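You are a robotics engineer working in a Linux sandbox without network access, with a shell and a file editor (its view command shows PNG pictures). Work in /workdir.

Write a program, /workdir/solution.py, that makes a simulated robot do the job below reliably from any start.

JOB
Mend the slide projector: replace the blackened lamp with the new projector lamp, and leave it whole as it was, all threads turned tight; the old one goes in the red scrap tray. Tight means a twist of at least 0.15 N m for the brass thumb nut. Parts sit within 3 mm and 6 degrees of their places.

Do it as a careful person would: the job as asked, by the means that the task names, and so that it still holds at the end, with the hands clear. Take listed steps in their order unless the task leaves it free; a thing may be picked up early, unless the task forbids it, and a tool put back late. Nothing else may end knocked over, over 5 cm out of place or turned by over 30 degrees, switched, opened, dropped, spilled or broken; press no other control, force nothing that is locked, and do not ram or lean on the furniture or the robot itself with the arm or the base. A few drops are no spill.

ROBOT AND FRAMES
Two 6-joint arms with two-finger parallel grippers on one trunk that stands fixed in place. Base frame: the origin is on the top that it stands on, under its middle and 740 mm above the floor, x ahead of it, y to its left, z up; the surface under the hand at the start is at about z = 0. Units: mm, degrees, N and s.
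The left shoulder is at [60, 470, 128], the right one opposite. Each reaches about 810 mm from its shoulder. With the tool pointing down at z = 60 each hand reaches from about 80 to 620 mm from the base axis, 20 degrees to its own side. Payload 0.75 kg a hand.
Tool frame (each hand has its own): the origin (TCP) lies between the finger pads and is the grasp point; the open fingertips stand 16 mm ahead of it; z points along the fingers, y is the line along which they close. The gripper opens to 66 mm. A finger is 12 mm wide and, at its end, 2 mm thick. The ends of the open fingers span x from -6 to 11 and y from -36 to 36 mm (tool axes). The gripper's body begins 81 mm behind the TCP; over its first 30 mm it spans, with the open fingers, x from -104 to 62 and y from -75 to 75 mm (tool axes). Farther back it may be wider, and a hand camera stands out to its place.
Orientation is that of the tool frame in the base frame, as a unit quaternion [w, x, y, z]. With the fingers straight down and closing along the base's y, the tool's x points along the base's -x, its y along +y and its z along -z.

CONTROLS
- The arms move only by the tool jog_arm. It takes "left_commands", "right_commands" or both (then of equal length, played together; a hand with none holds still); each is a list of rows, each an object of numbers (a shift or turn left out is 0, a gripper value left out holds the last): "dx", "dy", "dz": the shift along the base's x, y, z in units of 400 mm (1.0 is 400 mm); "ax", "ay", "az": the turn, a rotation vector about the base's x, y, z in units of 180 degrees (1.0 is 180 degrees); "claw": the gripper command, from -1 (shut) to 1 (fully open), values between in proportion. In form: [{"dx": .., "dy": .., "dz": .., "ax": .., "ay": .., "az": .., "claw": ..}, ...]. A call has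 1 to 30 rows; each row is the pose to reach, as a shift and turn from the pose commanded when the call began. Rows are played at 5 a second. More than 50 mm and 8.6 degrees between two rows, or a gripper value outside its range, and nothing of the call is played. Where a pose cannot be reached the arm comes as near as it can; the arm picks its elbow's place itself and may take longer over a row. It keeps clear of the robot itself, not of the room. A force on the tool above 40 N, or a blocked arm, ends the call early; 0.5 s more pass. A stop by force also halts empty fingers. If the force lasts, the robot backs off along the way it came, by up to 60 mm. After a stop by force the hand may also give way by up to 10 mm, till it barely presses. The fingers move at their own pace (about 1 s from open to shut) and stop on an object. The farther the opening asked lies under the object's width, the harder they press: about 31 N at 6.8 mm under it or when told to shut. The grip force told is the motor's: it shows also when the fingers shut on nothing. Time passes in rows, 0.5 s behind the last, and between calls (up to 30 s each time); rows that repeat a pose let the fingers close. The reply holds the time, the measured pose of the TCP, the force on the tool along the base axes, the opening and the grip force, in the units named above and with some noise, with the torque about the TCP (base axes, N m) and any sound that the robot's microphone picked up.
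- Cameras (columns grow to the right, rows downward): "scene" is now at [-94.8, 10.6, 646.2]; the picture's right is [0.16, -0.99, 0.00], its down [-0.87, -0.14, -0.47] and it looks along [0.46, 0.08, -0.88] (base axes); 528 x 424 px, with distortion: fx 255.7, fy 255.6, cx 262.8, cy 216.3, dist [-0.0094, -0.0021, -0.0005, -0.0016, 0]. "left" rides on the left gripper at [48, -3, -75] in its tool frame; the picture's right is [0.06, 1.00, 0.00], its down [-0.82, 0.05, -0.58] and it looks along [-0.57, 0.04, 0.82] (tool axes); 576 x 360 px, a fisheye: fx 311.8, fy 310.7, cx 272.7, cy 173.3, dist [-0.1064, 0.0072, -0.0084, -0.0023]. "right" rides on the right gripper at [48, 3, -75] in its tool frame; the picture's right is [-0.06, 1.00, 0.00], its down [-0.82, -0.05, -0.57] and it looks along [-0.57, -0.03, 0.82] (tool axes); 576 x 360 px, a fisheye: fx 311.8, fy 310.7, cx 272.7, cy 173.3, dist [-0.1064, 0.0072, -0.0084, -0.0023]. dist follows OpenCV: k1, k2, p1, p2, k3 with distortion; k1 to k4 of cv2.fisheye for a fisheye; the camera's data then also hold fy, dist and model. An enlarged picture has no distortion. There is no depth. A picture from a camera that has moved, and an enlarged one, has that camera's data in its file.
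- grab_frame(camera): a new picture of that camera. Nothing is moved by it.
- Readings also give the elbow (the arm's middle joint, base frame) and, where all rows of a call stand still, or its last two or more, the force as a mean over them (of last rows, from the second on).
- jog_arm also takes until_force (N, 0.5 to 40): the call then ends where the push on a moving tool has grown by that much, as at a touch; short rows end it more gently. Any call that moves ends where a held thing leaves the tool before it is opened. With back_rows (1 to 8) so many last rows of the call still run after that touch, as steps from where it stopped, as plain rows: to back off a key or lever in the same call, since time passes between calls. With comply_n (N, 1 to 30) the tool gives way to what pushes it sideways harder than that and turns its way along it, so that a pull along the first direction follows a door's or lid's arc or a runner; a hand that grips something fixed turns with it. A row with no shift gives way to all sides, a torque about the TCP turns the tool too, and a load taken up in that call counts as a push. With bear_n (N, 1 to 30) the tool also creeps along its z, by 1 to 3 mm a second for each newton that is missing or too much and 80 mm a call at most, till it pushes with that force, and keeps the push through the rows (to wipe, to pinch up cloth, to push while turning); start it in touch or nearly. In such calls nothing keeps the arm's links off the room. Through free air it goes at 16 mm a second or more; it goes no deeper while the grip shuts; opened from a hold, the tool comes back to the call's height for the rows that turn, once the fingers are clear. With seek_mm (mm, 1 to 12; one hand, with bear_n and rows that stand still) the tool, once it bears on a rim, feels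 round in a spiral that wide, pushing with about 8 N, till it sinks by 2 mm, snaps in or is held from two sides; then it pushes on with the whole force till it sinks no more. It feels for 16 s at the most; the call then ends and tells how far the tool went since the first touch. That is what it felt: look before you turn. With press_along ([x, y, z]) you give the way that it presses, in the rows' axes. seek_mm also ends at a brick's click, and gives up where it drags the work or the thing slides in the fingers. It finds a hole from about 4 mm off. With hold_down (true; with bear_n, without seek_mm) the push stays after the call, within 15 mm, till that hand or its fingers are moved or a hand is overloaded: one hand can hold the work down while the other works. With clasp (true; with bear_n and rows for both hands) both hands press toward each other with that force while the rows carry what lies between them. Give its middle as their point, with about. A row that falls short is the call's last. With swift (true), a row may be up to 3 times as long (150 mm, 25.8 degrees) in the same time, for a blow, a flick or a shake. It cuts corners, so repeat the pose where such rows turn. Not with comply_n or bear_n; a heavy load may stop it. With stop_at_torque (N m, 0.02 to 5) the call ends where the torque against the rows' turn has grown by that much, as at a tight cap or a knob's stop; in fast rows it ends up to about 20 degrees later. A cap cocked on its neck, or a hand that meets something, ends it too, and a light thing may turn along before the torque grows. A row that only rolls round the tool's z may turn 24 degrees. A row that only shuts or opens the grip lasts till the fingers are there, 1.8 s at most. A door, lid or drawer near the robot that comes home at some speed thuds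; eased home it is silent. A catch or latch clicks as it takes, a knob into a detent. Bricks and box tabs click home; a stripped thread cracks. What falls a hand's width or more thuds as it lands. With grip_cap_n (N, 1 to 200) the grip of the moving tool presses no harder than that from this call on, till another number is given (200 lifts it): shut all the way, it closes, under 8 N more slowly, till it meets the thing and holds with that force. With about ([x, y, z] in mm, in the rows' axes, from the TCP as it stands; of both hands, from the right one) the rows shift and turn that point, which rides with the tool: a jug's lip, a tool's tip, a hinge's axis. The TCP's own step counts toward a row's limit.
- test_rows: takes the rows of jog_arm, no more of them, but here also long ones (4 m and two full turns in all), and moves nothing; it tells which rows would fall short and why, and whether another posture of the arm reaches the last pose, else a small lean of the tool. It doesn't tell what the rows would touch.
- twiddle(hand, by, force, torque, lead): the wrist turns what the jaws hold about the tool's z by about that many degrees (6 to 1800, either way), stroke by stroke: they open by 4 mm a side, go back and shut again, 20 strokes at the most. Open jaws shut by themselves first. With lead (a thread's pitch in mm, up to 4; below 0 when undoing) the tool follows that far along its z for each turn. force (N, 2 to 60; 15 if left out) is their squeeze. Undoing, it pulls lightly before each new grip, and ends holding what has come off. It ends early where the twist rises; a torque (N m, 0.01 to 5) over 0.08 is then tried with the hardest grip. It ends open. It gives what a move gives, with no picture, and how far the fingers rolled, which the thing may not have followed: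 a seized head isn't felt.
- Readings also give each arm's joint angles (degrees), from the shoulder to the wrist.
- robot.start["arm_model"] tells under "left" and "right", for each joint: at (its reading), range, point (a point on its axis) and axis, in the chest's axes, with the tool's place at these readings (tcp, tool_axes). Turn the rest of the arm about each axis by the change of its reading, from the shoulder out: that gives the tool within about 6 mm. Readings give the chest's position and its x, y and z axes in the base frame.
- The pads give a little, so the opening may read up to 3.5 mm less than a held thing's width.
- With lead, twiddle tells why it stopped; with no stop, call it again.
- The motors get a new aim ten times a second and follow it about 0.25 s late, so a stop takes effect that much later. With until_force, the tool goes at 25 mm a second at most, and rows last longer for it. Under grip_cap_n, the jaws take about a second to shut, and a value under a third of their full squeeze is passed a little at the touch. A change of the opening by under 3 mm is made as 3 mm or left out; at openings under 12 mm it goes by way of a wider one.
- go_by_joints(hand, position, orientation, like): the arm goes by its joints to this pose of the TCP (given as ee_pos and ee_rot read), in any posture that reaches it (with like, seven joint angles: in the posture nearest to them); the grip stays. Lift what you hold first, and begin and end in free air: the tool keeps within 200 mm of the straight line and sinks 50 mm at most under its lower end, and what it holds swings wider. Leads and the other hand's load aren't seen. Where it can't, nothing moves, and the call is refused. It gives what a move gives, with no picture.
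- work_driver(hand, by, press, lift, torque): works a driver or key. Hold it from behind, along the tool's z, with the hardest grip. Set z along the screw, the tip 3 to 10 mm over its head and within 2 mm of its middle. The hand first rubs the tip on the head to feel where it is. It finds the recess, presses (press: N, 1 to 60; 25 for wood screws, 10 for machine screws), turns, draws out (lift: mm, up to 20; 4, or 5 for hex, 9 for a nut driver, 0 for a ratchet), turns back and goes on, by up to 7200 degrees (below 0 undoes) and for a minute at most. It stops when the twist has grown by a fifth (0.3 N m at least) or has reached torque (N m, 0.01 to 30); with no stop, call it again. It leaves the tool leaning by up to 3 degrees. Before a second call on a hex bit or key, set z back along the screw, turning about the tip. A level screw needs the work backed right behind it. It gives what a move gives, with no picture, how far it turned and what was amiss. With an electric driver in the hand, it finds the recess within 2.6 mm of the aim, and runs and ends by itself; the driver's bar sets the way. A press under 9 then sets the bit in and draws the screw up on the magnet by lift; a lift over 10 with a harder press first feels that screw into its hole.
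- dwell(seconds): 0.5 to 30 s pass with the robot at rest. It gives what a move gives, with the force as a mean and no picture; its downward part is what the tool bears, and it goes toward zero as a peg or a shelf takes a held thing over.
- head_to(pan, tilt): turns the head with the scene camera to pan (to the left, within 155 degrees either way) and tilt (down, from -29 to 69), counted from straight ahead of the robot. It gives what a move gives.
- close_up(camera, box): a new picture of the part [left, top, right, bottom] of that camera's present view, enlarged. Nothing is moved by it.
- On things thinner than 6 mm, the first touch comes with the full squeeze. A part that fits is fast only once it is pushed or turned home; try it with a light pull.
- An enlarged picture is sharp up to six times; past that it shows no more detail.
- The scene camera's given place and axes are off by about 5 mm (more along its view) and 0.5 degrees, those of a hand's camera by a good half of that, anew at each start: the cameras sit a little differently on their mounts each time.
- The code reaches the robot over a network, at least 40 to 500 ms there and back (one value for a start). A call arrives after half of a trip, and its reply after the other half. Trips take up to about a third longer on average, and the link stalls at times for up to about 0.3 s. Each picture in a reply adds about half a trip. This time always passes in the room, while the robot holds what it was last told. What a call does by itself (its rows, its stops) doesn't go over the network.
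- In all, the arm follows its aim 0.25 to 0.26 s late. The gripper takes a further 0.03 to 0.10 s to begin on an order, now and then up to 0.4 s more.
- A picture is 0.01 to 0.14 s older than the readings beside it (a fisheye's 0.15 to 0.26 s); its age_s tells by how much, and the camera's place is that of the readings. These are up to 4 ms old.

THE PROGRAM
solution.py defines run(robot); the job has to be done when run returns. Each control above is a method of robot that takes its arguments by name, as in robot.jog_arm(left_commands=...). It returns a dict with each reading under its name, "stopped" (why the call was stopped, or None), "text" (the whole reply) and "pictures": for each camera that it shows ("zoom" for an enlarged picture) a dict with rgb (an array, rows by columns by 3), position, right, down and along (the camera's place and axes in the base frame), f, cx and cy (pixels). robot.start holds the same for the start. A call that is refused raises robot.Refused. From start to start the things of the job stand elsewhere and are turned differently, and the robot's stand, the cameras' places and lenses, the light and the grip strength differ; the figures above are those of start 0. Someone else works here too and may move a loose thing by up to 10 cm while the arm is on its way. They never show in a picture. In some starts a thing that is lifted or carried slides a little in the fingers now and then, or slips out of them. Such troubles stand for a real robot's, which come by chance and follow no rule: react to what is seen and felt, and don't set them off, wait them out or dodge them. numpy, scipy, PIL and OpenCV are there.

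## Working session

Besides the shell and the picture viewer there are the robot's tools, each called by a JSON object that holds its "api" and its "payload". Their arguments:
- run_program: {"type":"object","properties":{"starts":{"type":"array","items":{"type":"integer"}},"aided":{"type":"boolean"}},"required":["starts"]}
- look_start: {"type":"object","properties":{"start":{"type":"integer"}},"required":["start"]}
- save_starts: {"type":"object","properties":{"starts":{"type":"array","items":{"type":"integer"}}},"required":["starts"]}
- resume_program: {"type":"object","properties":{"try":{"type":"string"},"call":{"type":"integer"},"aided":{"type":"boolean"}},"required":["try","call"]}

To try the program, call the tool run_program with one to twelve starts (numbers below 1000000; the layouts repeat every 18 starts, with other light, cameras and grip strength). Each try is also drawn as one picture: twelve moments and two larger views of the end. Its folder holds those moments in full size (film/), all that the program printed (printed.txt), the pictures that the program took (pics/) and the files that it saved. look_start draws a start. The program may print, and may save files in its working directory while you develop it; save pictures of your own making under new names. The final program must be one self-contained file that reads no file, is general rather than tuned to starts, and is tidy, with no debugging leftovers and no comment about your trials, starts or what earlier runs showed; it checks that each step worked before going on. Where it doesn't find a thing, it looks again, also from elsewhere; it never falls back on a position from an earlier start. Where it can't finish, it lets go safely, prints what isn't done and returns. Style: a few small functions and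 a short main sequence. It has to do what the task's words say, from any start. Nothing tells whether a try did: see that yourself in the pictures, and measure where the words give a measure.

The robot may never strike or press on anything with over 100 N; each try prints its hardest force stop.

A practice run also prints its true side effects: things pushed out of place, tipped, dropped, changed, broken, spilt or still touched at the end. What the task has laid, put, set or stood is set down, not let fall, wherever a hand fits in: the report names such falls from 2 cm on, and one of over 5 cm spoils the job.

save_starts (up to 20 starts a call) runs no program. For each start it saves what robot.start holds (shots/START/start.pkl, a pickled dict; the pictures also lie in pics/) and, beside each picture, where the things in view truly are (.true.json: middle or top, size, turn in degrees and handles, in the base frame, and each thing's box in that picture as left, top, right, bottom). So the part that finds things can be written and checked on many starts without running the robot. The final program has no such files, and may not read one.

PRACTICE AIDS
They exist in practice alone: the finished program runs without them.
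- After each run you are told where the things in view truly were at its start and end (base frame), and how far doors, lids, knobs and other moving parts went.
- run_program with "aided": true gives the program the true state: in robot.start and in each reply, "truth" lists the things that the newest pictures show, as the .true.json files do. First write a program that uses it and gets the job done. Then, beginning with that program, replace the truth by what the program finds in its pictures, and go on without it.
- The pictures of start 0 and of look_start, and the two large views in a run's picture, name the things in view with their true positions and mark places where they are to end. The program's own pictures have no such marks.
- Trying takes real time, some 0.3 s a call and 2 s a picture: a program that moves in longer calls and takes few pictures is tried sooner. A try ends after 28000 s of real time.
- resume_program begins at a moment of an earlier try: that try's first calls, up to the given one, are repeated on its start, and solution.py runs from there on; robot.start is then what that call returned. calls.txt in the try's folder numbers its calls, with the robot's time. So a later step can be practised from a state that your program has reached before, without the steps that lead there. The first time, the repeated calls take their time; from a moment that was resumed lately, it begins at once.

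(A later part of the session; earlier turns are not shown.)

```bash
cd /workdir && cat src/h_handle.py src/i_main.py
```

```text
# ---------------------------------------------------------------- taking and putting

GAP = 14        # how much wider than a thing the jaws open
CLEAR = 186     # the height at which a part is clear of the projector's posts


def turned(holds, angles):
    """The holds on a round thing, turned about its axis."""
    return [Hold(spin(2, a) @ hold.T, hold.width) for hold in holds for a in angles]


def by_top(thing):
    """Whether a thing is held along its axis."""
    return thing.T[2, 2] < -0.8


def top_is_free(lamp):
    """Whether a lamp is held low enough for the other hand to take it by its top."""
    return apply(inv(lamp.T), TIPS)[2] <= 49


def square(thing):
    """Count a held round thing's turn anew, so that it is held as by the first of its holds."""
    if not thing.period:
        tool, hold = inv(thing.T), (thing.holds if by_top(thing) else thing.side_holds)[0].T
        axis = 1 if by_top(thing) else 2
        thing.T = thing.T @ spin(2, bearing(tool[:, axis]) - bearing(hold[:, axis]))


def best_hold(bench, arm, thing, holds, lift, at=None, other=None):
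    """The first hold with room, and the postures at it and 26 and 60 mm before it."""
    def rate(hold):
        tool = (thing.now() if at is None else at) @ hold.T
        if arm.postures([tool, raised(tool, lift)]) is not None:
            return rate_path(bench, arm, [backed(tool, d) for d in (0, 26, 60)], hold.width + GAP, [thing], other)
    return choose(holds, rate, 'take the ' + thing.name, 0 if thing.on or thing.upright() else 4)


def suited(thing, holds, turns):
    """Holds on a round thing on the table: at all these turns if it stands, from above if it lies."""
    if thing.period or thing.on:
        return holds
    up = thing.now()[2]
    return turned(holds, turns if abs(up[2]) > 0.8 else bearing(-up) + np.array([0, 10, -10]))


def usual_holds(thing):
    return suited(thing, thing.holds if thing.upright() else thing.side_holds, (0, 45, -45))


def odd_holds(thing):
    return suited(thing, thing.odd_holds, range(0, 360, 30))


def measure(bench, arm, thing, doubt):
    """Tells whether the hand's camera sees the thing about where it is thought to be."""
    if thing.on is bench.projector:
        bench.sight(arm, thing)
        return True
    if thing is bench.new and bench.board.T is not None and norm(bench.board.middle() - thing.middle()) < 90:
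        bench.look(arm, bench.board, doubt)
    return bench.look(arm, thing, doubt) > SURE


def grip(bench, arm, thing, holds_for, lift):
    """Come up to a thing, looking at it on the way, and close the jaws on it."""
    far = 2
    for _ in range(6):
        hold, qs = best_hold(bench, arm, thing, holds_for(thing), lift)
        before = thing.now()
        arm.jaws(hold.width + GAP)
        reach(bench, arm, backed(before @ hold.T, (0, 26, 60)[far]), qs[far])
        if not measure(bench, arm, thing, 7. if far == 2 else 2.):
            if thing.on is not None:
                raise Trouble('the %s is not to be seen' % thing.name)
            find(bench, thing, arm)
            far = 2
        elif far == 1 and norm(thing.middle() - apply(before, thing.centre)) < 5:
            break
        else:
            far = 1 if norm(thing.middle() - apply(before, thing.centre)) < 25 else 2
    else:
        raise Trouble('the %s does not keep still' % thing.name)
    tool = thing.now() @ hold.T
    arm.settle(backed(tool, 26), 1.)
    short = arm.feel(tool, tool[:3, 2], 4, step=9)
    if short > 7:
        raise Trouble('the fingers met something at the ' + thing.name)
    arm.settle(backed(tool, (short + 1) * (short > 2)), 1., tries=2)
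    arm.grasp(thing, hold.width)
    square(thing)


def pick(bench, arm, thing, holds_for=usual_holds):
    lift = CLEAR - thing.seat[2, 3] if thing.on is bench.projector else 30
    grip(bench, arm, thing, holds_for, lift)
    lift_out(bench, arm, lift)


def lift_out(bench, arm, lift):
    tool = arm.now()
    arm.go(raised(tool, 9), 3)
    arm.settle(raised(tool, 9), 1., tries=3)
    arm.go(raised(tool, lift), 8)
    if arm.now()[2, 3] < tool[2, 3] + lift - 8:
        raise Trouble('the %s does not come free' % arm.held.name)
    bench.look(arm, arm.held, 1.)


def let_go(arm, onto):
    thing = arm.release(onto)
    arm.jaws(arm.span + GAP)
    arm.go(backed(arm.now(), 40), 12)
    return thing


def best_place(bench, arm, thing, in_hand, places):
    """The first place with room, and the postures at it and over it."""
    def rate(place):
        tool = place @ inv(in_hand)
        down = rate_path(bench, arm, [tool, raised(tool, 45)], skip=[thing], width=arm.span if arm.held else 32)
        if down and down[0] > -4:
            away = rate_path(bench, arm, [tool, backed(tool, 60)], (arm.span if arm.held else 32) + GAP, [thing])
            return away and (min(down[0], away[0]), down[1])
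    return choose(places, rate, 'put the %s down' % thing.name)


def put(bench, arm, places, beyond=16):
    """Set what the arm holds down at the first of the places that has room."""
    thing = arm.held
    place, qs = best_place(bench, arm, thing, thing.T, places)
    swing(bench, arm, qs[-1])
    bench.look(arm, thing, 1.)
    tool = place @ inv(thing.T)
    arm.go(raised(tool, 14), 10)
    arm.adapt()
    arm.feel(tool, -UP, 3, beyond)
    arm.go(raised(arm.now(), -0.5))
    let_go(arm, None)
    if not thing.upright():
        thing.T = thing.resting(thing.middle(), bearing(thing.T[:, 2]), thing.rests[-1])


def check(bench, arm, thing, doubt):
    """Measure a thing on the table; search for it if it is not about where it should be."""
    if bench.look(arm, thing, doubt) < SURE:
        find(bench, thing, arm)


def look_over(bench, arm, thing):
    rest(bench, bench.other(arm))
    peer(bench, arm, thing.middle(), 230)
    check(bench, arm, thing, 8.)


def leaning(lamp, in_hand, lean, turn=270):
    """The pose of a lamp that touches the level 0, its top raised by that angle and the jaws level."""
    T = spin(1, 90 - lean) @ spin(2, turn - bearing(in_hand[1]))
    return raised(T, -apply(T, lamp.corners)[:, 2].min())


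def laid(bench, thing):
    """How a held thing can be left on the table."""
    if thing in (bench.old, bench.new) and by_top(thing):
        return leaning(thing, thing.T, 33)
    return thing.rests[0 if thing.T[2, 2] < -0.5 else -1]


def next_arm(bench, thing):
    """The arm that should take a thing from the table."""
    if thing is bench.old:
        return nearest_arm(bench, bench.tray.middle())
    return bench.other(bench.main) if thing is bench.new else bench.main


def takeable(bench, thing, place):
    """Whether the next arm could take a held thing in a usual way if it were left at that place."""
    arm, in_hand = thing.on, thing.T
    arm.held, thing.on, thing.T = None, None, place
    able = can_take(bench, next_arm(bench, thing), thing)
    arm.held, thing.on, thing.T = thing, arm, in_hand
    return able


def bare_spots(bench, near, arms, radius, shapes):
    """Bare points of the table for a thing of that radius, best first: near, easy for the arms, far from the shapes."""
    cells = np.argwhere(bench.bare[::2, ::2] > radius + 8) * 2 * CELL + CORNER
    out = np.array([np.linalg.norm(cells - arm.chain.shoulder[:2], axis=1) for arm in arms])
    awkward = np.maximum(out.max(0) - 440, 0) + np.maximum(240 - out[0], 0)
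    crowded = np.maximum(radius + 60 - bench.clearance(np.c_[cells, np.full(len(cells), 5)], shapes), 0)
    cost = np.linalg.norm(cells - near[:2], axis=1) + 3 * awkward + 4 * crowded
    return cells[np.argsort(cost)][np.sort(cost) < 900]


def parking(bench, arm, shared):
    """Free poses on the table for the held thing: near the projector or, if shared, where both arms reach it."""
    thing, lie, shapes = arm.held, laid(bench, arm.held), bench.obstacles(arm) + bench.reserved
    near, arms = (np.array([300, 0]), (arm, *bench.arms)) if shared else (bench.projector.now()[:3, 3], (arm,))
    yaw = bearing(thing.now()[:, 1]) - 90 - bearing(thing.middle() - arm.chain.shoulder) if lie[2, 2] > 0.9 else 90
    for spot in bare_spots(bench, near, arms, np.sort(thing.size)[1] / 2, shapes):
        for turn in (0, 45, -45, 90, -90, 135, -135, 180):
            place = thing.resting(spot, yaw + turn + bearing(spot - arm.chain.shoulder[:2]), lie)
            room = bench.clearance(apply(place, thing.skin), shapes).min()
            if room < 8:
                break
            if room > 22 and (by_top(thing) and not shared or takeable(bench, thing, place)):
                yield place


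def park(bench, arm, shared=False):
    thing = arm.held
    put(bench, arm, parking(bench, arm, shared))
    check(bench, arm, thing, 4.)


def meeting(bench, giver, holds):
    """Where a held thing can be passed on: its pose, the giver's posture and the taker's holds, or None."""
    thing, taker = giver.held, bench.other(giver)
    top, side = np.array([0, 180, 90, -90, 45, -45, 135, -135]) - 70, (0, 25, -25)
    upper, turns, holds = (giver, top, turned(holds, side)) if by_top(thing) else (taker, side, turned(holds, top))

    def rate(at):
        for turn in turns:
            tool = at @ spin(2, turn) @ inv(thing.T)
            mine = rate_path(bench, giver, [backed(tool, 40), tool], other=[])
            if mine and mine[0] > 10:
                with suppress(Trouble):
                    hold, qs = best_hold(bench, taker, thing, holds, 0, at, giver.shapes(mine[1][-1]))
                    theirs = taker.shapes(qs[0], hold.width)
                    return bench.room(giver, mine[1], giver.span + GAP, [thing], theirs), mine[1]

    spots = [np.array(p, float) for p in product((260, 330, 190), (0, 70, -70), (290, 340))]
    poses = [flat(*p, bearing(upper.chain.shoulder - p)) @ spin(1, lean) @ pose(-50 * UP)
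             for lean in (45, 30, 60) for p in spots]
    with suppress(Trouble):
        at, qs = choose(poses, rate, 'pass the %s on' % thing.name)
        return at, qs[-1], holds


def hand_over(bench, giver, holds):
    """Pass a round thing on; one arm holds it by its top, the other by its side. Tells whether there was a way."""
    thing, taker = giver.held, bench.other(giver)
    rest(bench, taker)
    plan = meeting(bench, giver, holds)
    if plan is None:
        return False
    at, q, holds = plan
    swing(bench, giver, q)
    bench.look(giver, thing, 1.)
    thing.T = thing.T @ spin(2, bearing((inv(thing.now()) @ at)[:, 0]))
    grip(bench, taker, thing, lambda _: holds, 0)
    giver.held = None
    giver.jaws(giver.span + GAP)
    giver.go(backed(giver.now(), 45), 12)
    rest(bench, giver)
    bench.look(taker, thing, 1.)
    return True


def can_take(bench, arm, thing, holds_for=usual_holds):
    try:
        return best_hold(bench, arm, thing, holds_for(thing), 30, other=[])
    except Trouble:
        return None


def pick_up(bench, thing):
    """Take a thing from the table with the next arm, else with the other. If neither can, look at it again."""
    arm = next_arm(bench, thing)
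    for holds_for, taker in product((usual_holds, odd_holds), (arm, bench.other(arm))):
        if can_take(bench, taker, thing, holds_for):
            rest(bench, bench.other(taker))
            return pick(bench, taker, thing, holds_for)
    look_over(bench, nearest_arm(bench, thing.middle()), thing)


def fetch(bench, thing):
    """Get a thing into the main arm's hand, held by its top. The lamp is passed on; others are stood up first."""
    main, helper = bench.main, bench.other(bench.main)
    for _ in range(12):
        if thing.on is main and by_top(thing):
            return
        if thing.on is None:
            pick_up(bench, thing)
        elif thing is not bench.new:
            park(bench, thing.on, shared=thing.on is helper)
        elif thing.on is main or not top_is_free(thing) or not hand_over(bench, helper, thing.holds[:1]):
            park(bench, thing.on, shared=True)
    raise Trouble('the %s does not get into the hand' % thing.name)


LEANS = (25, 33, 41)


def tray_places(bench, lamp, in_hand, leans):
    """Poses of a lamp that leans on the tray's floor at one of these angles."""
    for lean, yaw, turn in product(leans, sorted(range(0, 360, 15), key=lambda a: abs(wrap(a, 180))), (90, 270)):
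        yield bench.tray.now() @ spin(2, yaw) @ pose((-40, 0, 3)) @ leaning(lamp, in_hand, lean, turn)


def reserve(bench):
    """Keep the room free that the hands will need at the tray and at the new lamp."""
    main, lamp, in_hand = bench.main, bench.old, inv(bench.old.holds[0].T)
    plans = [(arm, can_take(bench, arm, bench.new)) for arm in bench.arms]
    with suppress(Trouble):
        plans.append((main, best_place(bench, main, lamp, in_hand, tray_places(bench, lamp, in_hand, LEANS))))
    bench.reserved = [shape for arm, plan in plans if plan for q in plan[1][[0, -1]] for shape in arm.shapes(q)[:4]]


def scrap(bench, arm):
    """Lay the held lamp in the tray, leaning if it is held by its top, and look where it comes to rest."""
    lamp, tray = arm.held, bench.tray
    look_over(bench, arm, tray)
    put(bench, arm, tray_places(bench, lamp, lamp.T, LEANS if by_top(lamp) else (0,)), 6)
    look_over(bench, arm, tray)
    check(bench, arm, lamp, 14.)


def in_tray(bench, thing):
    return thing.on is None and np.all(np.abs(apply(inv(bench.tray.now()), thing.middle())) < (55, 40, 40))


# ---------------------------------------------------------------- fitting parts

def seat_pose(bench, part, turn, height=0.):
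    """The tool's pose when the part in its hand is so high over its seat."""
    return raised(bench.projector.now(), height) @ part.seat @ spin(2, turn) @ inv(part.T)


def work_in(bench, arm, goal):
    """Feel down to goal; if the held part catches, slide it about under a light push. Tells whether it got there."""
    short = arm.feel(goal, -UP, 3.5, 2, 3)
    for angle in (0, 180, 90, 270, 45, 225, 135, 315):
        if short < 1.5:
            break
        arm.go(pose(3 * (bench.projector.now() @ spin(2, angle))[:3, 0]) @ raised(goal, short - 3.5), 1.2)
        short = arm.now()[2, 3] - goal[2, 3]
    return short < 1.5


def lower_in(bench, arm, turns):
    """Bring the held part over its seat, and down through all that it must fit. Returns its turn."""
    def rate(turn):
        heights = np.linspace(0, CLEAR - part.seat[2, 3], 3)
        return rate_path(bench, arm, [seat_pose(bench, part, turn, h) for h in heights], skip=[part])

    part = arm.held
    turn, qs = choose(turns, rate, 'fit the ' + part.name)
    swing(bench, arm, qs[-1])
    bench.look(arm, part, 1.)
    for mouth in part.mouths:
        for _ in range(3):
            arm.go(seat_pose(bench, part, turn, mouth + 6), 6)
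            arm.adapt()
            bench.sight(arm)
            arm.settle(seat_pose(bench, part, turn, mouth + 3), 0.7, part.T[:3, 3])
            if work_in(bench, arm, seat_pose(bench, part, turn, mouth - 4)):
                break
        else:
            raise Trouble('the %s does not go in' % part.name)
    return turn


def snap_in(arm):
    for _ in range(12):
        if arm.snapped:
            return
        arm.press(2.5)
    raise Trouble('the lamp does not snap in')


def seat(bench, arm):
    """Set the held part on its seat and let it go."""
    part = arm.held
    jaws = bearing(part.T[1])
    turn = lower_in(bench, arm, [0] if part.period else [bearing(hold.T[:, 1]) - jaws for hold in part.holds[:4]])
    arm.go(seat_pose(bench, part, turn, 5), 5)
    if part is bench.hood:
        work_in(bench, arm, seat_pose(bench, part, turn, 0.5))
    arm.feel(seat_pose(bench, part, turn), -UP, 4, 6)
    if part is bench.new:
        snap_in(arm)
    arm.go(raised(arm.now(), -0.5))
    let_go(arm, bench.projector)
    if part is bench.new:
        part.T = part.seat


def misfit(bench, arm, part):
    """By the camera: how far a part is off its seat, in mm and degrees."""
    bench.sight(arm, part)
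    off = gap(part.seat, part.T)
    far = (apply(part.T, part.centre) - apply(part.seat, part.centre)) * (0.6, 0.6, 0.3 if part is bench.new else 1)
    return norm(far), norm(off[3:] * (1, 1, part.period > 0))


# ---------------------------------------------------------------- thumb nuts

NUT_GAP = 33        # the jaws' opening over a nut; the hood's handle is near
TIGHT = 0.15        # N m


def strokes(bench, arm, nut):
    """The ends of the widest turn that the wrist has room for over a nut, as turns of the nut's hold."""
    def rate(hold):
        q = arm.posture(bench.projector.now() @ nut.seat @ hold.T)
        return None if q is None else (0, q)

    hold, q = choose(nut.holds, rate, 'turn a nut')
    angles = np.arange(-160, 161, 10)
    rooms = bench.rooms(arm, [np.r_[q[:5], a] for a in angles], NUT_GAP, [nut, bench.hood])
    label, _ = ndimage.label(rooms > np.clip(rooms.max() - 2, -5, 0))
    run = angles[label == 1 + np.argmax(np.bincount(label, minlength=2)[1:])]
    if len(run) < 7:
        raise Trouble('there is no room to turn a nut')
    return [Hold(hold.T @ spin(2, q[5] - a), hold.width) for a in run[[0, -1]]], float(run[-1] - run[0])


def onto_nut(bench, arm, nut, hold):
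    """Bring the open jaws down round a nut that is on its post."""
    arm.jaws(NUT_GAP)
    above = backed(nut.now() @ hold.T, 30)
    reach(bench, arm, above, arm.posture(above))
    bench.sight(arm, nut)
    nut.T = raised(nut.seat, max(nut.T[2, 3] - nut.seat[2, 3], 0))
    tool = nut.now() @ hold.T
    arm.settle(backed(tool, 22), 1.)
    if arm.feel(tool, -UP, 4, step=8) > 3:
        raise Trouble('the fingers met something at a nut')


def spin_nut(arm, nut, by, **options):
    """Shut the jaws on a nut and turn it, following its thread of 1 mm. Tells whether a twist stopped the turn."""
    start = arm.q[5]
    stopped = arm.roll(by, by / 360, 0, **options)
    if arm.width < 15:
        lose(nut)
    nut.T = raised(nut.seat, max(nut.T[2, 3] - nut.seat[2, 3] + (arm.q[5] - start) / 360, 0))
    return stopped


def unscrew(bench, arm, nut):
    """Undo a nut stroke by stroke, till it follows a light pull."""
    (hold, _), sweep = strokes(bench, arm, nut)
    onto_nut(bench, arm, nut, hold)
    for _ in range(int(14 * 360 / sweep)):
        arm.settle(nut.now() @ hold.T, 1., (0, 0, 0), 3)
        spin_nut(arm, nut, -sweep, grip_cap_n=nut.squeeze)
        if nut.T[2, 3] > nut.seat[2, 3] + 6:
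            tool, aim = arm.now(), arm.aim
            arm.go(raised(tool, 4))
            if arm.now()[2, 3] > tool[2, 3] + 2:
                nut.T = raised(nut.T, arm.now()[2, 3] - tool[2, 3])
                arm.grasp(nut, hold.width)
                square(nut)
                return lift_out(bench, arm, 25)
            arm.rows([gap(arm.aim, aim)])
        arm.roll(sweep, 0, NUT_GAP)
    raise Trouble('a thumb nut does not come off')


def screw_on(bench, arm, nut):
    """Set a nut on its post, run it down with a light grip, and tighten it."""
    (_, hold), sweep = strokes(bench, arm, nut)
    if nut.on is arm:
        turn = lower_in(bench, arm, [bearing(hold.T[:, 1]) - bearing(nut.T[1])])
        arm.feel(seat_pose(bench, nut, turn), -UP, 2, 0, 1.5)
        arm.release(bench.projector)
    else:
        onto_nut(bench, arm, nut, hold)
    start, down, twists = arm.q[5], False, np.zeros(0)
    for _ in range(int(14 * 360 / sweep) + 6):
        if down:
            twists = np.r_[twists, tighten(arm, min(sweep, 90))]
            if twists[-1] > 1.75 * TIGHT or np.sum(twists > 1.2 * TIGHT) > 2:
                return arm.go(backed(arm.now(), 35), 12)
            down = twists[-1] > 0.6 * TIGHT
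        else:
            down = spin_nut(arm, nut, sweep, grip_cap_n=12, stop_at_torque=0.06)
        arm.roll(arm.q[5] - start, 0, NUT_GAP)
        arm.settle(nut.now() @ hold.T, 1., (0, 0, 0), 3)
    raise Trouble('a thumb nut does not get tight')


def tighten(arm, most):
    """With the hardest grip, turn on till the nut is well tight or the fingers slip.

    Returns the twist, less the wrist's friction."""
    step = 5
    idle = np.mean([arm.twist(step) for _ in range(3)])
    arm.jaws(0, grip_cap_n=200)
    arm.jaws(0)
    felt, start = [0, 0], arm.now()
    for _ in range(int(most / step) - 3):
        felt.append(arm.twist(step) - idle)
        if np.mean(felt[-3:]) > 1.85 * TIGHT or norm(gap(start, arm.now())[:2]) > 3:
            break
    arm.jaws(NUT_GAP)
    return np.convolve(felt, np.ones(3) / 3).max()


# ---------------------------------------------------------------- the job

def lifts_by(bench, part, hold):
    """Whether the main arm has the reach and the room to lift a part off the projector by that hold."""
    goals = [raised(part.now() @ hold.T, height) for height in (0, CLEAR + 5 - part.seat[2, 3])]
    rating = rate_path(bench, bench.main, goals, hold.width, [*bench.nuts, bench.hood, part])
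    return rating is not None and rating[0] > -4


def prepare(bench):
    survey(bench)
    for part in (bench.hood, bench.baffle):
        part.holds = [hold for hold in part.holds if lifts_by(bench, part, hold)] or part.holds
    reserve(bench)


def take_off(bench, part):
    arm = bench.main
    if part.on is bench.projector:
        (unscrew if part in bench.nuts else pick)(bench, arm, part)
    if part.on is arm:
        park(bench, arm)


def throw_out(bench, lamp):
    for _ in range(8):
        arm = next_arm(bench, lamp)
        if in_tray(bench, lamp):
            bench.reserved = []
            return
        if lamp.on is bench.projector:
            pick(bench, bench.main, lamp)
        elif lamp.on is None:
            pick_up(bench, lamp)
        elif lamp.on is arm:
            scrap(bench, arm)
        elif not (by_top(lamp) and hand_over(bench, lamp.on, lamp.side_holds[:12])):
            park(bench, lamp.on, shared=True)
    raise Trouble('the old lamp is not in the tray')


def put_on(bench, part):
    arm = bench.main
    rest(bench, bench.other(arm))
    if part.on is not bench.projector:
        fetch(bench, part)
    elif part not in bench.nuts:
        pick(bench, arm, part)
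    if part in bench.nuts:
        screw_on(bench, arm, part)
    else:
        seat(bench, arm)
    far, turn = misfit(bench, arm, part)
    if far > 2.4 or turn > 4:
        raise Trouble('the %s does not sit right' % part.name)


def steps_of(bench):
    """The job as (words, step, things)."""
    covers = [*bench.nuts, bench.hood, bench.baffle, bench.chimney]
    return [('look round', prepare, ()),
            *[('take off the ' + part.name, take_off, (part,)) for part in covers],
            ('scrap the old lamp', throw_out, (bench.old,)),
            *[('fit the ' + part.name, put_on, (part,)) for part in (bench.new, *reversed(covers))],
            ('draw back', draw_back, ())]


def back_off(bench, arm):
    if arm.held:
        at_projector = norm((arm.held.middle() - bench.projector.now()[:3, 3])[:2]) < 50
        arm.go(raised(arm.now(), max(CLEAR - arm.held.now()[2, 3], 0) if at_projector else 25), 6)
    elif np.abs(arm.q - REST).max() > 8:
        arm.jaws(np.clip(arm.width + 10, 30, 66))
        arm.go(backed(arm.now(), 35), 10)


def recover(bench):
    """After a trouble: draw the hands back, and find what was lost."""
    for arm in bench.arms:
        with suppress(Trouble):
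            back_off(bench, arm)
    for thing in bench.things:
        if thing.lost:
            find_again(bench, thing)
            thing.lost = False


def attempt(bench, step, things, tries=5):
    """Tells whether the step got done."""
    for count in range(tries):
        try:
            if count:
                recover(bench)
            step(bench, *things)
            return True
        except (Trouble, bench.robot.Refused, np.linalg.LinAlgError) as trouble:
            print('Trouble:', trouble)
    return False


def give_up(bench):
    """Set down what is held, on a free place or else right below the hand, and draw back."""
    for arm in bench.arms:
        if arm.held and not attempt(bench, park, (arm,), 2) and arm.held:
            with suppress(Trouble, bench.robot.Refused):
                arm.feel(raised(arm.now(), -arm.now()[2, 3]), -UP, 3)
                let_go(arm, None)
    attempt(bench, draw_back, (), 2)


def run(robot):
    bench = Bench(robot)
    steps = steps_of(bench)
    for i, (_, step, things) in enumerate(steps):
        if not attempt(bench, step, things):
            give_up(bench)
            print('Not done:', ', '.join(what for what, _, _ in steps[i:]))
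            return
    print('Done.')
```

```bash
cd /workdir && cat src/e_arm.py src/g_moves.py
```

```text
# ---------------------------------------------------------------- what is believed, the head and the arms

class Trouble(Exception):
    """A step did not work."""


def lose(thing):
    """Give the step up; the thing is to be searched for before the next try."""
    thing.lost = True
    raise Trouble('the %s is not where it should be' % thing.name)


class Belief:
    """A Gaussian over named groups of numbers, improved by measurements."""

    def __init__(self, **spreads):
        ends = np.cumsum([len(s) for s in spreads.values()])
        self.part = {k: np.arange(e - len(s), e) for (k, s), e in zip(spreads.items(), ends)}
        self.x, self.cov = np.zeros(ends[-1]), np.diag(np.concatenate(list(spreads.values())) ** 2.)

    def __getitem__(self, name):
        return self.x[self.part[name]]

    def slopes(self, names, f, x):
        at = lambda y: f(*[y[self.part[n]] for n in names])
        value = at(x)
        J = np.zeros((len(value), len(x)))
        for i in np.concatenate([self.part[n] for n in names]):
            J[:, i] = (at(x + 0.01 * (np.arange(len(x)) == i)) - value) / 0.01
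        return value, J

    def learn(self, names, f, noise):
        """Take in that f(the named groups) is zero, but for a noise of that covariance."""
        x = self.x
        for _ in range(3):
            miss, J = self.slopes(names, f, x)
            gain = np.linalg.solve(J @ self.cov @ J.T + noise, J @ self.cov).T
            x = self.x - gain @ (miss + J @ (self.x - x))
        self.x, self.cov = x, self.cov - gain @ J @ self.cov
        self.cov = (self.cov + self.cov.T) / 2

    def loosen(self, name, spread):
        self.cov[self.part[name], self.part[name]] += np.asarray(spread, float) ** 2


def enlarged(robot, camera, lens, T, point, radius):
    """A close picture of a ball round the point, from a camera at T."""
    q = apply(inv(T), point)
    uv = np.clip(lens.pixels(q), 30, (lens.w - 30, lens.h - 30))
    half = max(np.arctan2(radius, norm(q)) * lens.f[0], 30)
    frame = np.clip(np.r_[uv - half, uv + half], 0, (lens.w, lens.h) * 2)
    return View(robot.close_up(camera=camera, box=frame.tolist())['pictures']['zoom'])


class Head:
    """The scene camera. A view's pose(x) is the camera's true pose if its group of the belief is x."""
    side, held, spread = 'head', None, np.array([4, 4, 6, 0.4, 0.4, 0.4])

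    def __init__(self, robot, belief):
        self.robot, self.belief, self.lens = robot, belief, View(robot.start['pictures']['scene'])

    def placed(self, view):
        within = inv(self.lens.T) @ view.T
        view.pose = lambda x: self.lens.T @ nudge(x) @ within
        view.T = view.pose(self.belief['head'])
        return view

    def wide(self):
        return self.placed(View(self.robot.grab_frame(camera='scene')['pictures']['scene']))

    def picture(self, point, radius):
        T = self.lens.T @ nudge(self.belief['head'])
        return self.placed(enlarged(self.robot, 'scene', self.lens, T, point, radius))


class Lag:
    """How far each joint comes to rest behind its aim, learned as the arm moves.

    It sums a constant, the sag under the arm's weight and under a load, and a friction that grows with the weight."""

    def __init__(self, chain):
        self.chain = chain
        self.gains = np.array([[0, 0, 0, 0.3, 0]] + [[0, 0.6, 0.3, 0.35, 0.15]] * 2 + [[0, 0.6, 0.6, 0.1, 0]] * 3)
        self.cov = np.array([np.diag([0.2, 0.4, 0.2, 0.15, 0.1]) ** 2] * 6)

    def terms(self, q, load, sign):
        lever, sign = self.chain.rises(q) / np.radians(300), np.broadcast_to(sign, 6)
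        return np.column_stack([np.ones(6), lever, lever * load, sign, sign * np.abs(lever)])

    def __call__(self, q, load, sign):
        return (self.terms(q, load, sign) * self.gains).sum(1)

    def learn(self, q, load, sign, lag):
        terms, miss = self.terms(q, load, sign), np.clip(lag - self(q, load, sign), -1, 1)
        for j in np.nonzero(sign)[0]:
            self.cov[j] += np.diag([0.06, 0, 0, 0.02, 0]) ** 2
            pull = self.cov[j] @ terms[j]
            gain = pull / (terms[j] @ pull + 0.13 ** 2)
            self.gains[j] += gain * miss[j]
            self.cov[j] -= np.outer(gain, pull)


class Arm:
    """One arm. Poses given to it and told by it are true ones: readings corrected by the belief."""
    # Joint zeros, joint scales, sag, sag under a load, the arm's foot, the camera's mount.
    spread = np.r_[1.5, 1.5, 1.5, 3, 3, 3, [0.4] * 6, [0.5] * 6, [0.3] * 6, [2] * 3, [0.3] * 3, [3] * 3, [0.25] * 3]

    def __init__(self, robot, side, belief):
        self.robot, self.side, self.belief = robot, side, belief
        self.chain = Chain(robot.start, side)
        self.lag, self.slid = Lag(self.chain), np.zeros(6)
        self.held, self.span, self.snapped, self.barred = None, 0., False, []
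        self.take_in(robot.start)
        self.lens = View(robot.start['pictures'][side])
        self.mount, self.aim = inv(self.read) @ self.lens.T, self.read

    # -- where it is

    def take_in(self, reply):
        s = self.side
        w, x, y, z = reply[s + '_ee_rot']
        self.width, self.push = reply[s + '_gripper_width'], reply[s + '_force'][2]
        self.torque = np.array(reply[s + '_ft_torque'])
        self.q = np.array(reply[s + '_joint angles'])[self.chain.real] * self.chain.sense
        self.set_reading(pose(reply[s + '_ee_pos'], Rotation.from_quat([x, y, z, w]).as_matrix()))

    def set_reading(self, T):
        self.read, self.q = T, self.chain.near(T, self.q)

    def load(self):
        return self.held.weight if self.held else 0.

    def links(self, q, x=None, load=None):
        """The true poses of tool, upper arm and forearm at the read joint angles q."""
        x = self.belief[self.side] if x is None else x
        bend = (x[12:18] + x[18:24] * (self.load() if load is None else load)) * self.chain.rises(q) / np.radians(300)
        q = q + x[:6] + x[6:12] * np.sin(np.radians(q - (60, 0, 90, 0, 90, 0))) + bend
        return nudge(x[24:30]) @ np.array(self.chain.links(q))

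    def now(self):
        return self.links(self.q)[0]

    def camera(self, x=None):
        """The camera's true pose in the tool's frame."""
        return self.mount @ nudge((self.belief[self.side] if x is None else x)[30:])

    def shapes(self, q=None, width=None):
        """Its fingers, hand and links with their poses."""
        tool, upper, fore = self.links(self.q if q is None else q)
        half = (self.width if width is None else width) / 2
        fingers = [(FINGERS[s], tool @ pose((0, s * half, 0))) for s in FINGERS]
        return fingers + [(HAND, tool), (FOREARM, fore), (UPPER_ARM, upper)]

    def joints_for(self, goal, q):
        """The joint angles, near q, to be read when the tool truly is at goal; None if out of reach."""
        for _ in range(3):
            q = self.chain.solve(moved(self.chain.tool(q), gap(self.links(q)[0], goal)), q)
            if q is None:
                return None
        return q

    def posture(self, goal, near=None):
        """Joint angles for goal that leave some room to the joints' ends and to the wrist's dead point, or None."""
        q = min(self.chain.postures(goal), key=lambda q: abs(q[3]), default=None) if near is None else near
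        q = None if q is None else self.joints_for(goal, q)
        if q is None or any(np.abs(q - bad).max() <= 12 for bad in self.barred):
            return None
        roomy = np.all(np.abs(q - self.chain.range.T).min(0) > (8, 2, 6, 8, 1.5, 8)) and abs(q[4]) > 14
        return q if roomy and (near is None or np.abs(q - near).max() < 70) else None

    def postures(self, goals):
        """The same for poses that the tool passes one after the other; None unless it reaches all."""
        qs = []
        for goal in goals:
            qs.append(self.posture(goal, qs[-1] if qs else None))
            if qs[-1] is None:
                return None
        return np.array(qs)

    # -- moving

    def call(self, name, aim, **arguments):
        """A move to a new commanded pose. Tells whether a twist that was asked for has ended it."""
        reply = getattr(self.robot, name)(**arguments)
        self.take_in(reply)
        self.snapped, stopped = 'snap' in reply['text'], reply['stopped']
        self.aim = self.chain.tool(self.q + self.lag(self.q, self.load(), 0)) if stopped else aim
        if self.held and self.width < self.span - 5:
            lose(self.release(None))
        if stopped and 'stop_at_torque' not in arguments:
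            raise Trouble('the %s arm was stopped: %s' % (self.side, stopped))
        return bool(stopped)

    def aimed(self):
        """The joint angles of the commanded pose."""
        return self.chain.near(self.aim, self.q)

    def rows(self, steps, width=None, **options):
        """Play shifts and turns of the commanded pose; the jaws get their order with the first."""
        rows = [dict(zip(('dx', 'dy', 'dz', 'ax', 'ay', 'az'), (s / np.repeat((400, 180), 3)).tolist())) for s in steps]
        if width is not None:
            rows[0]['claw'] = float(np.clip(width / 33 - 1, -1, 1))
        return self.call('jog_arm', moved(self.aim, steps[-1]), **{self.side + '_commands': rows}, **options)

    def jaws(self, width, **options):
        self.rows([np.zeros(6)], width, **options)

    def go(self, goal, pace=25.):
        """Straight to goal, `pace` mm a row, allowing for the joints' friction."""
        start, end = self.q, self.joints_for(goal, self.q)
        if end is None or np.abs(end - start).max() > 100:
            raise Trouble('the %s arm does not reach' % self.side)
        self.slid = np.sign(end - start) * (np.abs(end - start) > 0.06)
        back, ahead, wanted = (self.lag(end, self.load(), sign) for sign in (-1, 1, self.slid))
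        lead = np.where(self.slid, wanted, np.clip(self.aimed() - start, back, np.maximum(ahead, back)))
        way = gap(self.aim, self.chain.tool(end + lead))
        n = int(np.clip(np.ceil(max(norm(way[:3]) / pace, norm(way[3:]) / 6)), 1, 30))
        slack = gap(self.aim, self.chain.tool(start + lead)) * (n > 1) * (norm(self.aimed() - start - lead) < 3)
        self.rows([slack + (way - slack) * (i + 1) / n for i in range(n)])

    def adapt(self):
        """After a move through free air: learn how far the joints that were to move trail their aim."""
        self.lag.learn(self.q, self.load(), self.slid, self.aimed() - self.q)

    def settle(self, goal, within=0.6, point=TIPS, tries=5):
        """Go on correcting till that point of the tool is within so many mm of its place."""
        for _ in range(tries):
            if norm((apply(self.now(), point) - apply(goal, point)) @ goal[:3, :3] * (1, 1, 0.4)) < within:
                break
            self.go(goal)
            self.adapt()

    def feel(self, goal, way, give, beyond=0., step=2.5):
        """Step along `way` to goal and beyond, till something keeps the tool `give` mm behind.

        Returns how far goal still is."""
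        short = lambda: (goal - self.now())[:3, 3] @ way
        aim = short()
        while short() - aim < give and aim > -beyond:
            aim = max(aim - step, -beyond)
            self.go(pose(-aim * way) @ goal, step)
            if self.snapped or self.push > 15:
                break
        return short()

    def press(self, force):
        """Bear down by so many more newtons; each soft joint takes its share, so that the tool does not tilt."""
        give = -0.0143 * force * self.chain.rises(self.q)
        self.rows([gap(self.aim, self.chain.tool(self.aimed() + give))] * 2)

    def swing(self, end):
        """To these joint angles, all joints moving evenly; piece by piece where the robot refuses the whole way."""
        first, middle, last = self.chain.tool(np.linspace(self.q, end, 3))[:, :3, 3]
        try:
            if norm(middle - (first + last) / 2) < 150:
                return self.by_joints(end)
        except self.robot.Refused:
            if np.abs(end - self.q).max() < 25:
                self.go(self.links(end)[0], 15)
                if np.abs(end - self.q).max() > 4:
                    raise Trouble('the %s arm is in its own way' % self.side)
                return
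        self.swing((self.q + end) / 2)
        self.swing(end)

    def by_joints(self, end):
        self.slid = np.where(np.abs(end - self.q) > 1, np.sign(end - self.q), 0)
        end = np.clip(end + self.lag(end, self.load(), self.slid), *(self.chain.range + (0.3, -0.3)).T)
        aim = self.chain.tool(end)
        x, y, z, w = Rotation.from_matrix(aim[:3, :3]).as_quat()
        self.call('go_by_joints', aim, hand=self.side, position=aim[:3, 3].tolist(), orientation=[w, x, y, z],
                  like=np.insert(end * self.chain.sense, 2, 0).tolist())
        self.adapt()

    def roll(self, by, ahead, width, **options):
        """Set the jaws, then turn the wrist about the tool's z and go so far along it."""
        n, z = int(abs(by) / 23) + 1, self.aim[:3, 2]
        return self.rows([np.r_[z * ahead, z * by] * i / n for i in range(n + 1)], width, **options)

    def twist(self, by):
        """Turn the wrist on a little and rest. Returns the torque against the turn."""
        z = self.aim[:3, 2]
        self.rows([np.r_[0, 0, 0, z * by]] * 4)
        return -self.torque @ z

    # -- holding

    def grasp(self, thing, width):
        """Shut the jaws on a thing, and check by their width that it is between them."""
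        self.jaws(0, grip_cap_n=thing.squeeze)
        self.jaws(0)
        if not width - 5 < self.width < width + 3:
            self.jaws(width + 14)
            raise Trouble('the fingers missed the %s' % thing.name)
        self.held, self.span = thing, self.width
        thing.put_at(thing.now(), self)

    def release(self, onto):
        thing, self.held = self.held, None
        thing.put_at(thing.now(), onto)
        return thing

    # -- its camera

    def placed(self, view):
        """A view's pose(x) is the camera's true pose if the arm's group of the belief is x."""
        self.set_reading(view.T @ inv(self.mount))
        q, load = self.q, self.load()
        view.pose = lambda x: self.links(q, x, load)[0] @ self.camera(x)
        view.T = view.pose(self.belief[self.side])
        return view

    def wide(self):
        return self.placed(View(self.robot.grab_frame(camera=self.side)['pictures'][self.side]))

    def picture(self, point, radius):
        return self.placed(enlarged(self.robot, self.side, self.lens, self.now() @ self.camera(), point, radius))


# ---------------------------------------------------------------- moving about

REST = np.array([0., -25, 92, 0, 108, 0])
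LIFTS = [np.array([0, -back, fold, 0, back - fold, 0])
         for back, fold in ((10, -4), (20, -8), (32, -8), (40, 15), (55, 25))]


def way(bench, arm, end, want, trials):
    """Postures that lead to `end` with the wanted room, or None. Ways grow from both ends: by lifts, then by trial."""
    ends, dice = np.array([arm.q, end]), np.random.default_rng(trials)
    tight = bench.rooms(arm, ends) - 1.5

    def clear(a, b):
        qs = np.linspace(a, b, int(np.abs((b - a) * (1, 1, 1, 0.6, 0.6, 0.3)).max() / 3) + 2)
        need = np.where(np.abs(qs[:, None] - ends).max(2) < 15, tight, want).min(1)
        return np.all(bench.rooms(arm, qs) >= np.minimum(need, want))

    if clear(*ends):
        return [end]
    grown = [[arm.q]], [[end]]
    for i in range(2 * len(LIFTS) + trials):
        mine, theirs = grown[i % 2], grown[1 - i % 2]
        if i < 2 * len(LIFTS):
            path, step = mine[0], LIFTS[i // 2]
        else:
            path = mine[dice.integers(len(mine))]
            step = dice.uniform() * dice.normal(LIFTS[1], (30, 15, 20, 30, 30, 80))
        q = np.clip(path[-1] + step, *(arm.chain.range + (3, -3)).T)
        if clear(path[-1], q):
            mine.append(path + [q])
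            for other in theirs[:6] if i < 2 * len(LIFTS) else sorted(theirs, key=lambda p: norm(p[-1] - q))[:2]:
                if clear(q, other[-1]):
                    whole = mine[-1] + other[::-1]
                    return (whole[::-1] if i % 2 else whole)[1:]
    return None


def swing(bench, arm, end):
    """To these joint angles by a clear way. They stay barred to the arm if it does not get there."""
    arm.barred.append(end)
    for want, trials in ((7, 0), (2, 0), (5, 150), (-2, 400)):
        postures = way(bench, arm, end, want, trials)
        if postures:
            for q in postures:
                arm.swing(q)
            arm.barred.pop()
            return
    raise Trouble('the %s arm has no clear way' % arm.side)


def reach(bench, arm, goal, q):
    """To a pose and its posture: straight if it is near."""
    off = gap(arm.now(), goal)
    if norm(off[:3]) < 60 and norm(off[3:]) < 12:
        arm.go(goal, 15)
    else:
        swing(bench, arm, q)


def rest(bench, arm):
    if np.abs(arm.q - REST).max() > 8:
        swing(bench, arm, REST)


def draw_back(bench):
    for arm in bench.arms:
        rest(bench, arm)


def choose(options, rate, what, spare=0):
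    """The first option with room to spare, else the roomiest. rate(option) gives (room, postures) or None."""
    rated = []
    for option in options:
        rating = rate(option)
        if rating is not None:
            rated.append((rating[0], option, rating[1]))
            if rating[0] >= spare:
                break
    if not rated or max(r[0] for r in rated) < -4:
        raise Trouble('there is no room to ' + what)
    return max(rated, key=lambda r: r[0])[1:]


def rate_path(bench, arm, goals, width=None, skip=(), other=None):
    """Room along tool poses from the innermost to the outermost; at that one, the things in skip count too."""
    qs = arm.postures(goals)
    if qs is None:
        return None
    path = np.vstack([np.linspace(a, b, 3, endpoint=False) for a, b in zip(qs, qs[1:])] + [qs[-1:]])
    return min(bench.room(arm, path, width, skip, other), bench.room(arm, qs[-1], width, (), other)), qs


def facing(arm, point, roll, tilt, far):
    """A tool pose from which the camera sees the point from so far, just clear of the fingers."""
    ahead = arm.mount[:3, 3] + far * unit(arm.mount[:3, 2] - 0.08 * arm.mount[:3, 1])
    return flat(*point, bearing(point - arm.chain.shoulder)) @ spin(1, -tilt) @ spin(2, roll) @ DOWN @ pose(-ahead)


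def peer(bench, arm, point, far, rolls=(0, -60, 60, -120, 120), least=0):
    """Bring the camera to bear on a point, from so far or farther and tilted by at least so much."""
    def rate(T):
        q = arm.posture(T)
        return None if q is None else (bench.room(arm, q) - 15, q)
    views = [facing(arm, point, roll, tilt, far + more)
             for more, tilt, roll in product((0, 40, 80, 130), range(least, 60, 12), rolls)]
    swing(bench, arm, choose(views, rate, 'look')[1])


# ---------------------------------------------------------------- getting to know the bench

def nearest_arm(bench, point):
    return min(bench.arms, key=lambda arm: norm((point - arm.chain.shoulder)[:2]))


def find(bench, thing, arm=None):
    """Find a thing that is on the table: from where the hand is, from the head, and then from elsewhere."""
    near = thing.middle() if thing.T is not None else None
    if arm and not arm.held and bench.spot(arm, thing, near):
        return
    empty = [arm for arm in bench.arms if not arm.held]
    for aside in (empty, bench.arms):
        for arm in aside:
            rest(bench, arm)
        if bench.spot(bench.head, thing):
            return
    places = [t.middle() for t in (thing, bench.board, bench.projector) if t.T is not None]
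    places += [np.array([x, y, 0.]) for x in (300, 120) for y in (-250, 250)]
    for place, rolls in product(places, ((0, -40, 40), (100, -100, 140, -140))):
        arm = nearest_arm(bench, place)
        with suppress(Trouble):
            rest(bench, bench.other(arm))
            peer(bench, arm, place * (1, 1, 0), 300, rolls)
            if not arm.held and bench.spot(arm, thing):
                return
    raise Trouble('the %s is not to be found' % thing.name)


def find_again(bench, thing):
    """Find a thing that fell or was moved: back on its seat, caught above it, or on the table."""
    last = thing.middle()
    on_table = thing.resting(last, bearing(thing.now()[:, 0]), thing.rests[0])
    if thing.seat is not None and norm((last - apply(bench.projector.now() @ thing.seat, thing.centre))[:2]) < 60:
        thing.on, thing.T = bench.projector, thing.seat
        draw_back(bench)
        for height in (0, *thing.mouths):
            thing.T = raised(thing.seat, height)
            with suppress(Trouble):
                return bench.sight(bench.head, thing)
    thing.on, thing.T = None, on_table
    find(bench, thing)


def calibrate(bench, arm):
    """Look at the projector from several sides, to learn where hand and camera truly are."""
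    arm.jaws(30)
    bench.sight_fingers(arm)
    arm.jaws(66)
    views = [((0, 30), 0, 290, 7.), ((80, 50), 0, 220, 5.), ((0, 30), 24, 220, 3.),
             ((-80, -50), 0, 220, 3.), ((130, -130, 0), 0, 220, 3.)]
    for rolls, least, far, doubt in views:
        peer(bench, arm, apply(bench.projector.now(), (20, 0, 130)), far, rolls, least)
        bench.sight(arm, doubt=doubt, radius=0.4 * far)
    rest(bench, arm)


def survey(bench):
    """Find the projector, measure all cameras against it, and then find the rest."""
    head = bench.head
    draw_back(bench)
    view = head.wide()
    if not bench.spot(head, bench.projector, view=view):
        find(bench, bench.projector)
    bench.sight(head, doubt=4., radius=140)
    bench.map_table(view)
    bench.main = nearest_arm(bench, bench.hood.middle())
    for arm in (bench.main, bench.other(bench.main)):
        calibrate(bench, arm)
    view = head.wide()
    missing = [t for t in (bench.tray, bench.board, bench.new) if not bench.spot(head, t, view=view)]
    bench.map_table(view)
    for thing in missing:
        try:
            find(bench, thing)
        except Trouble:
            if thing is not bench.board:
                raise
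```

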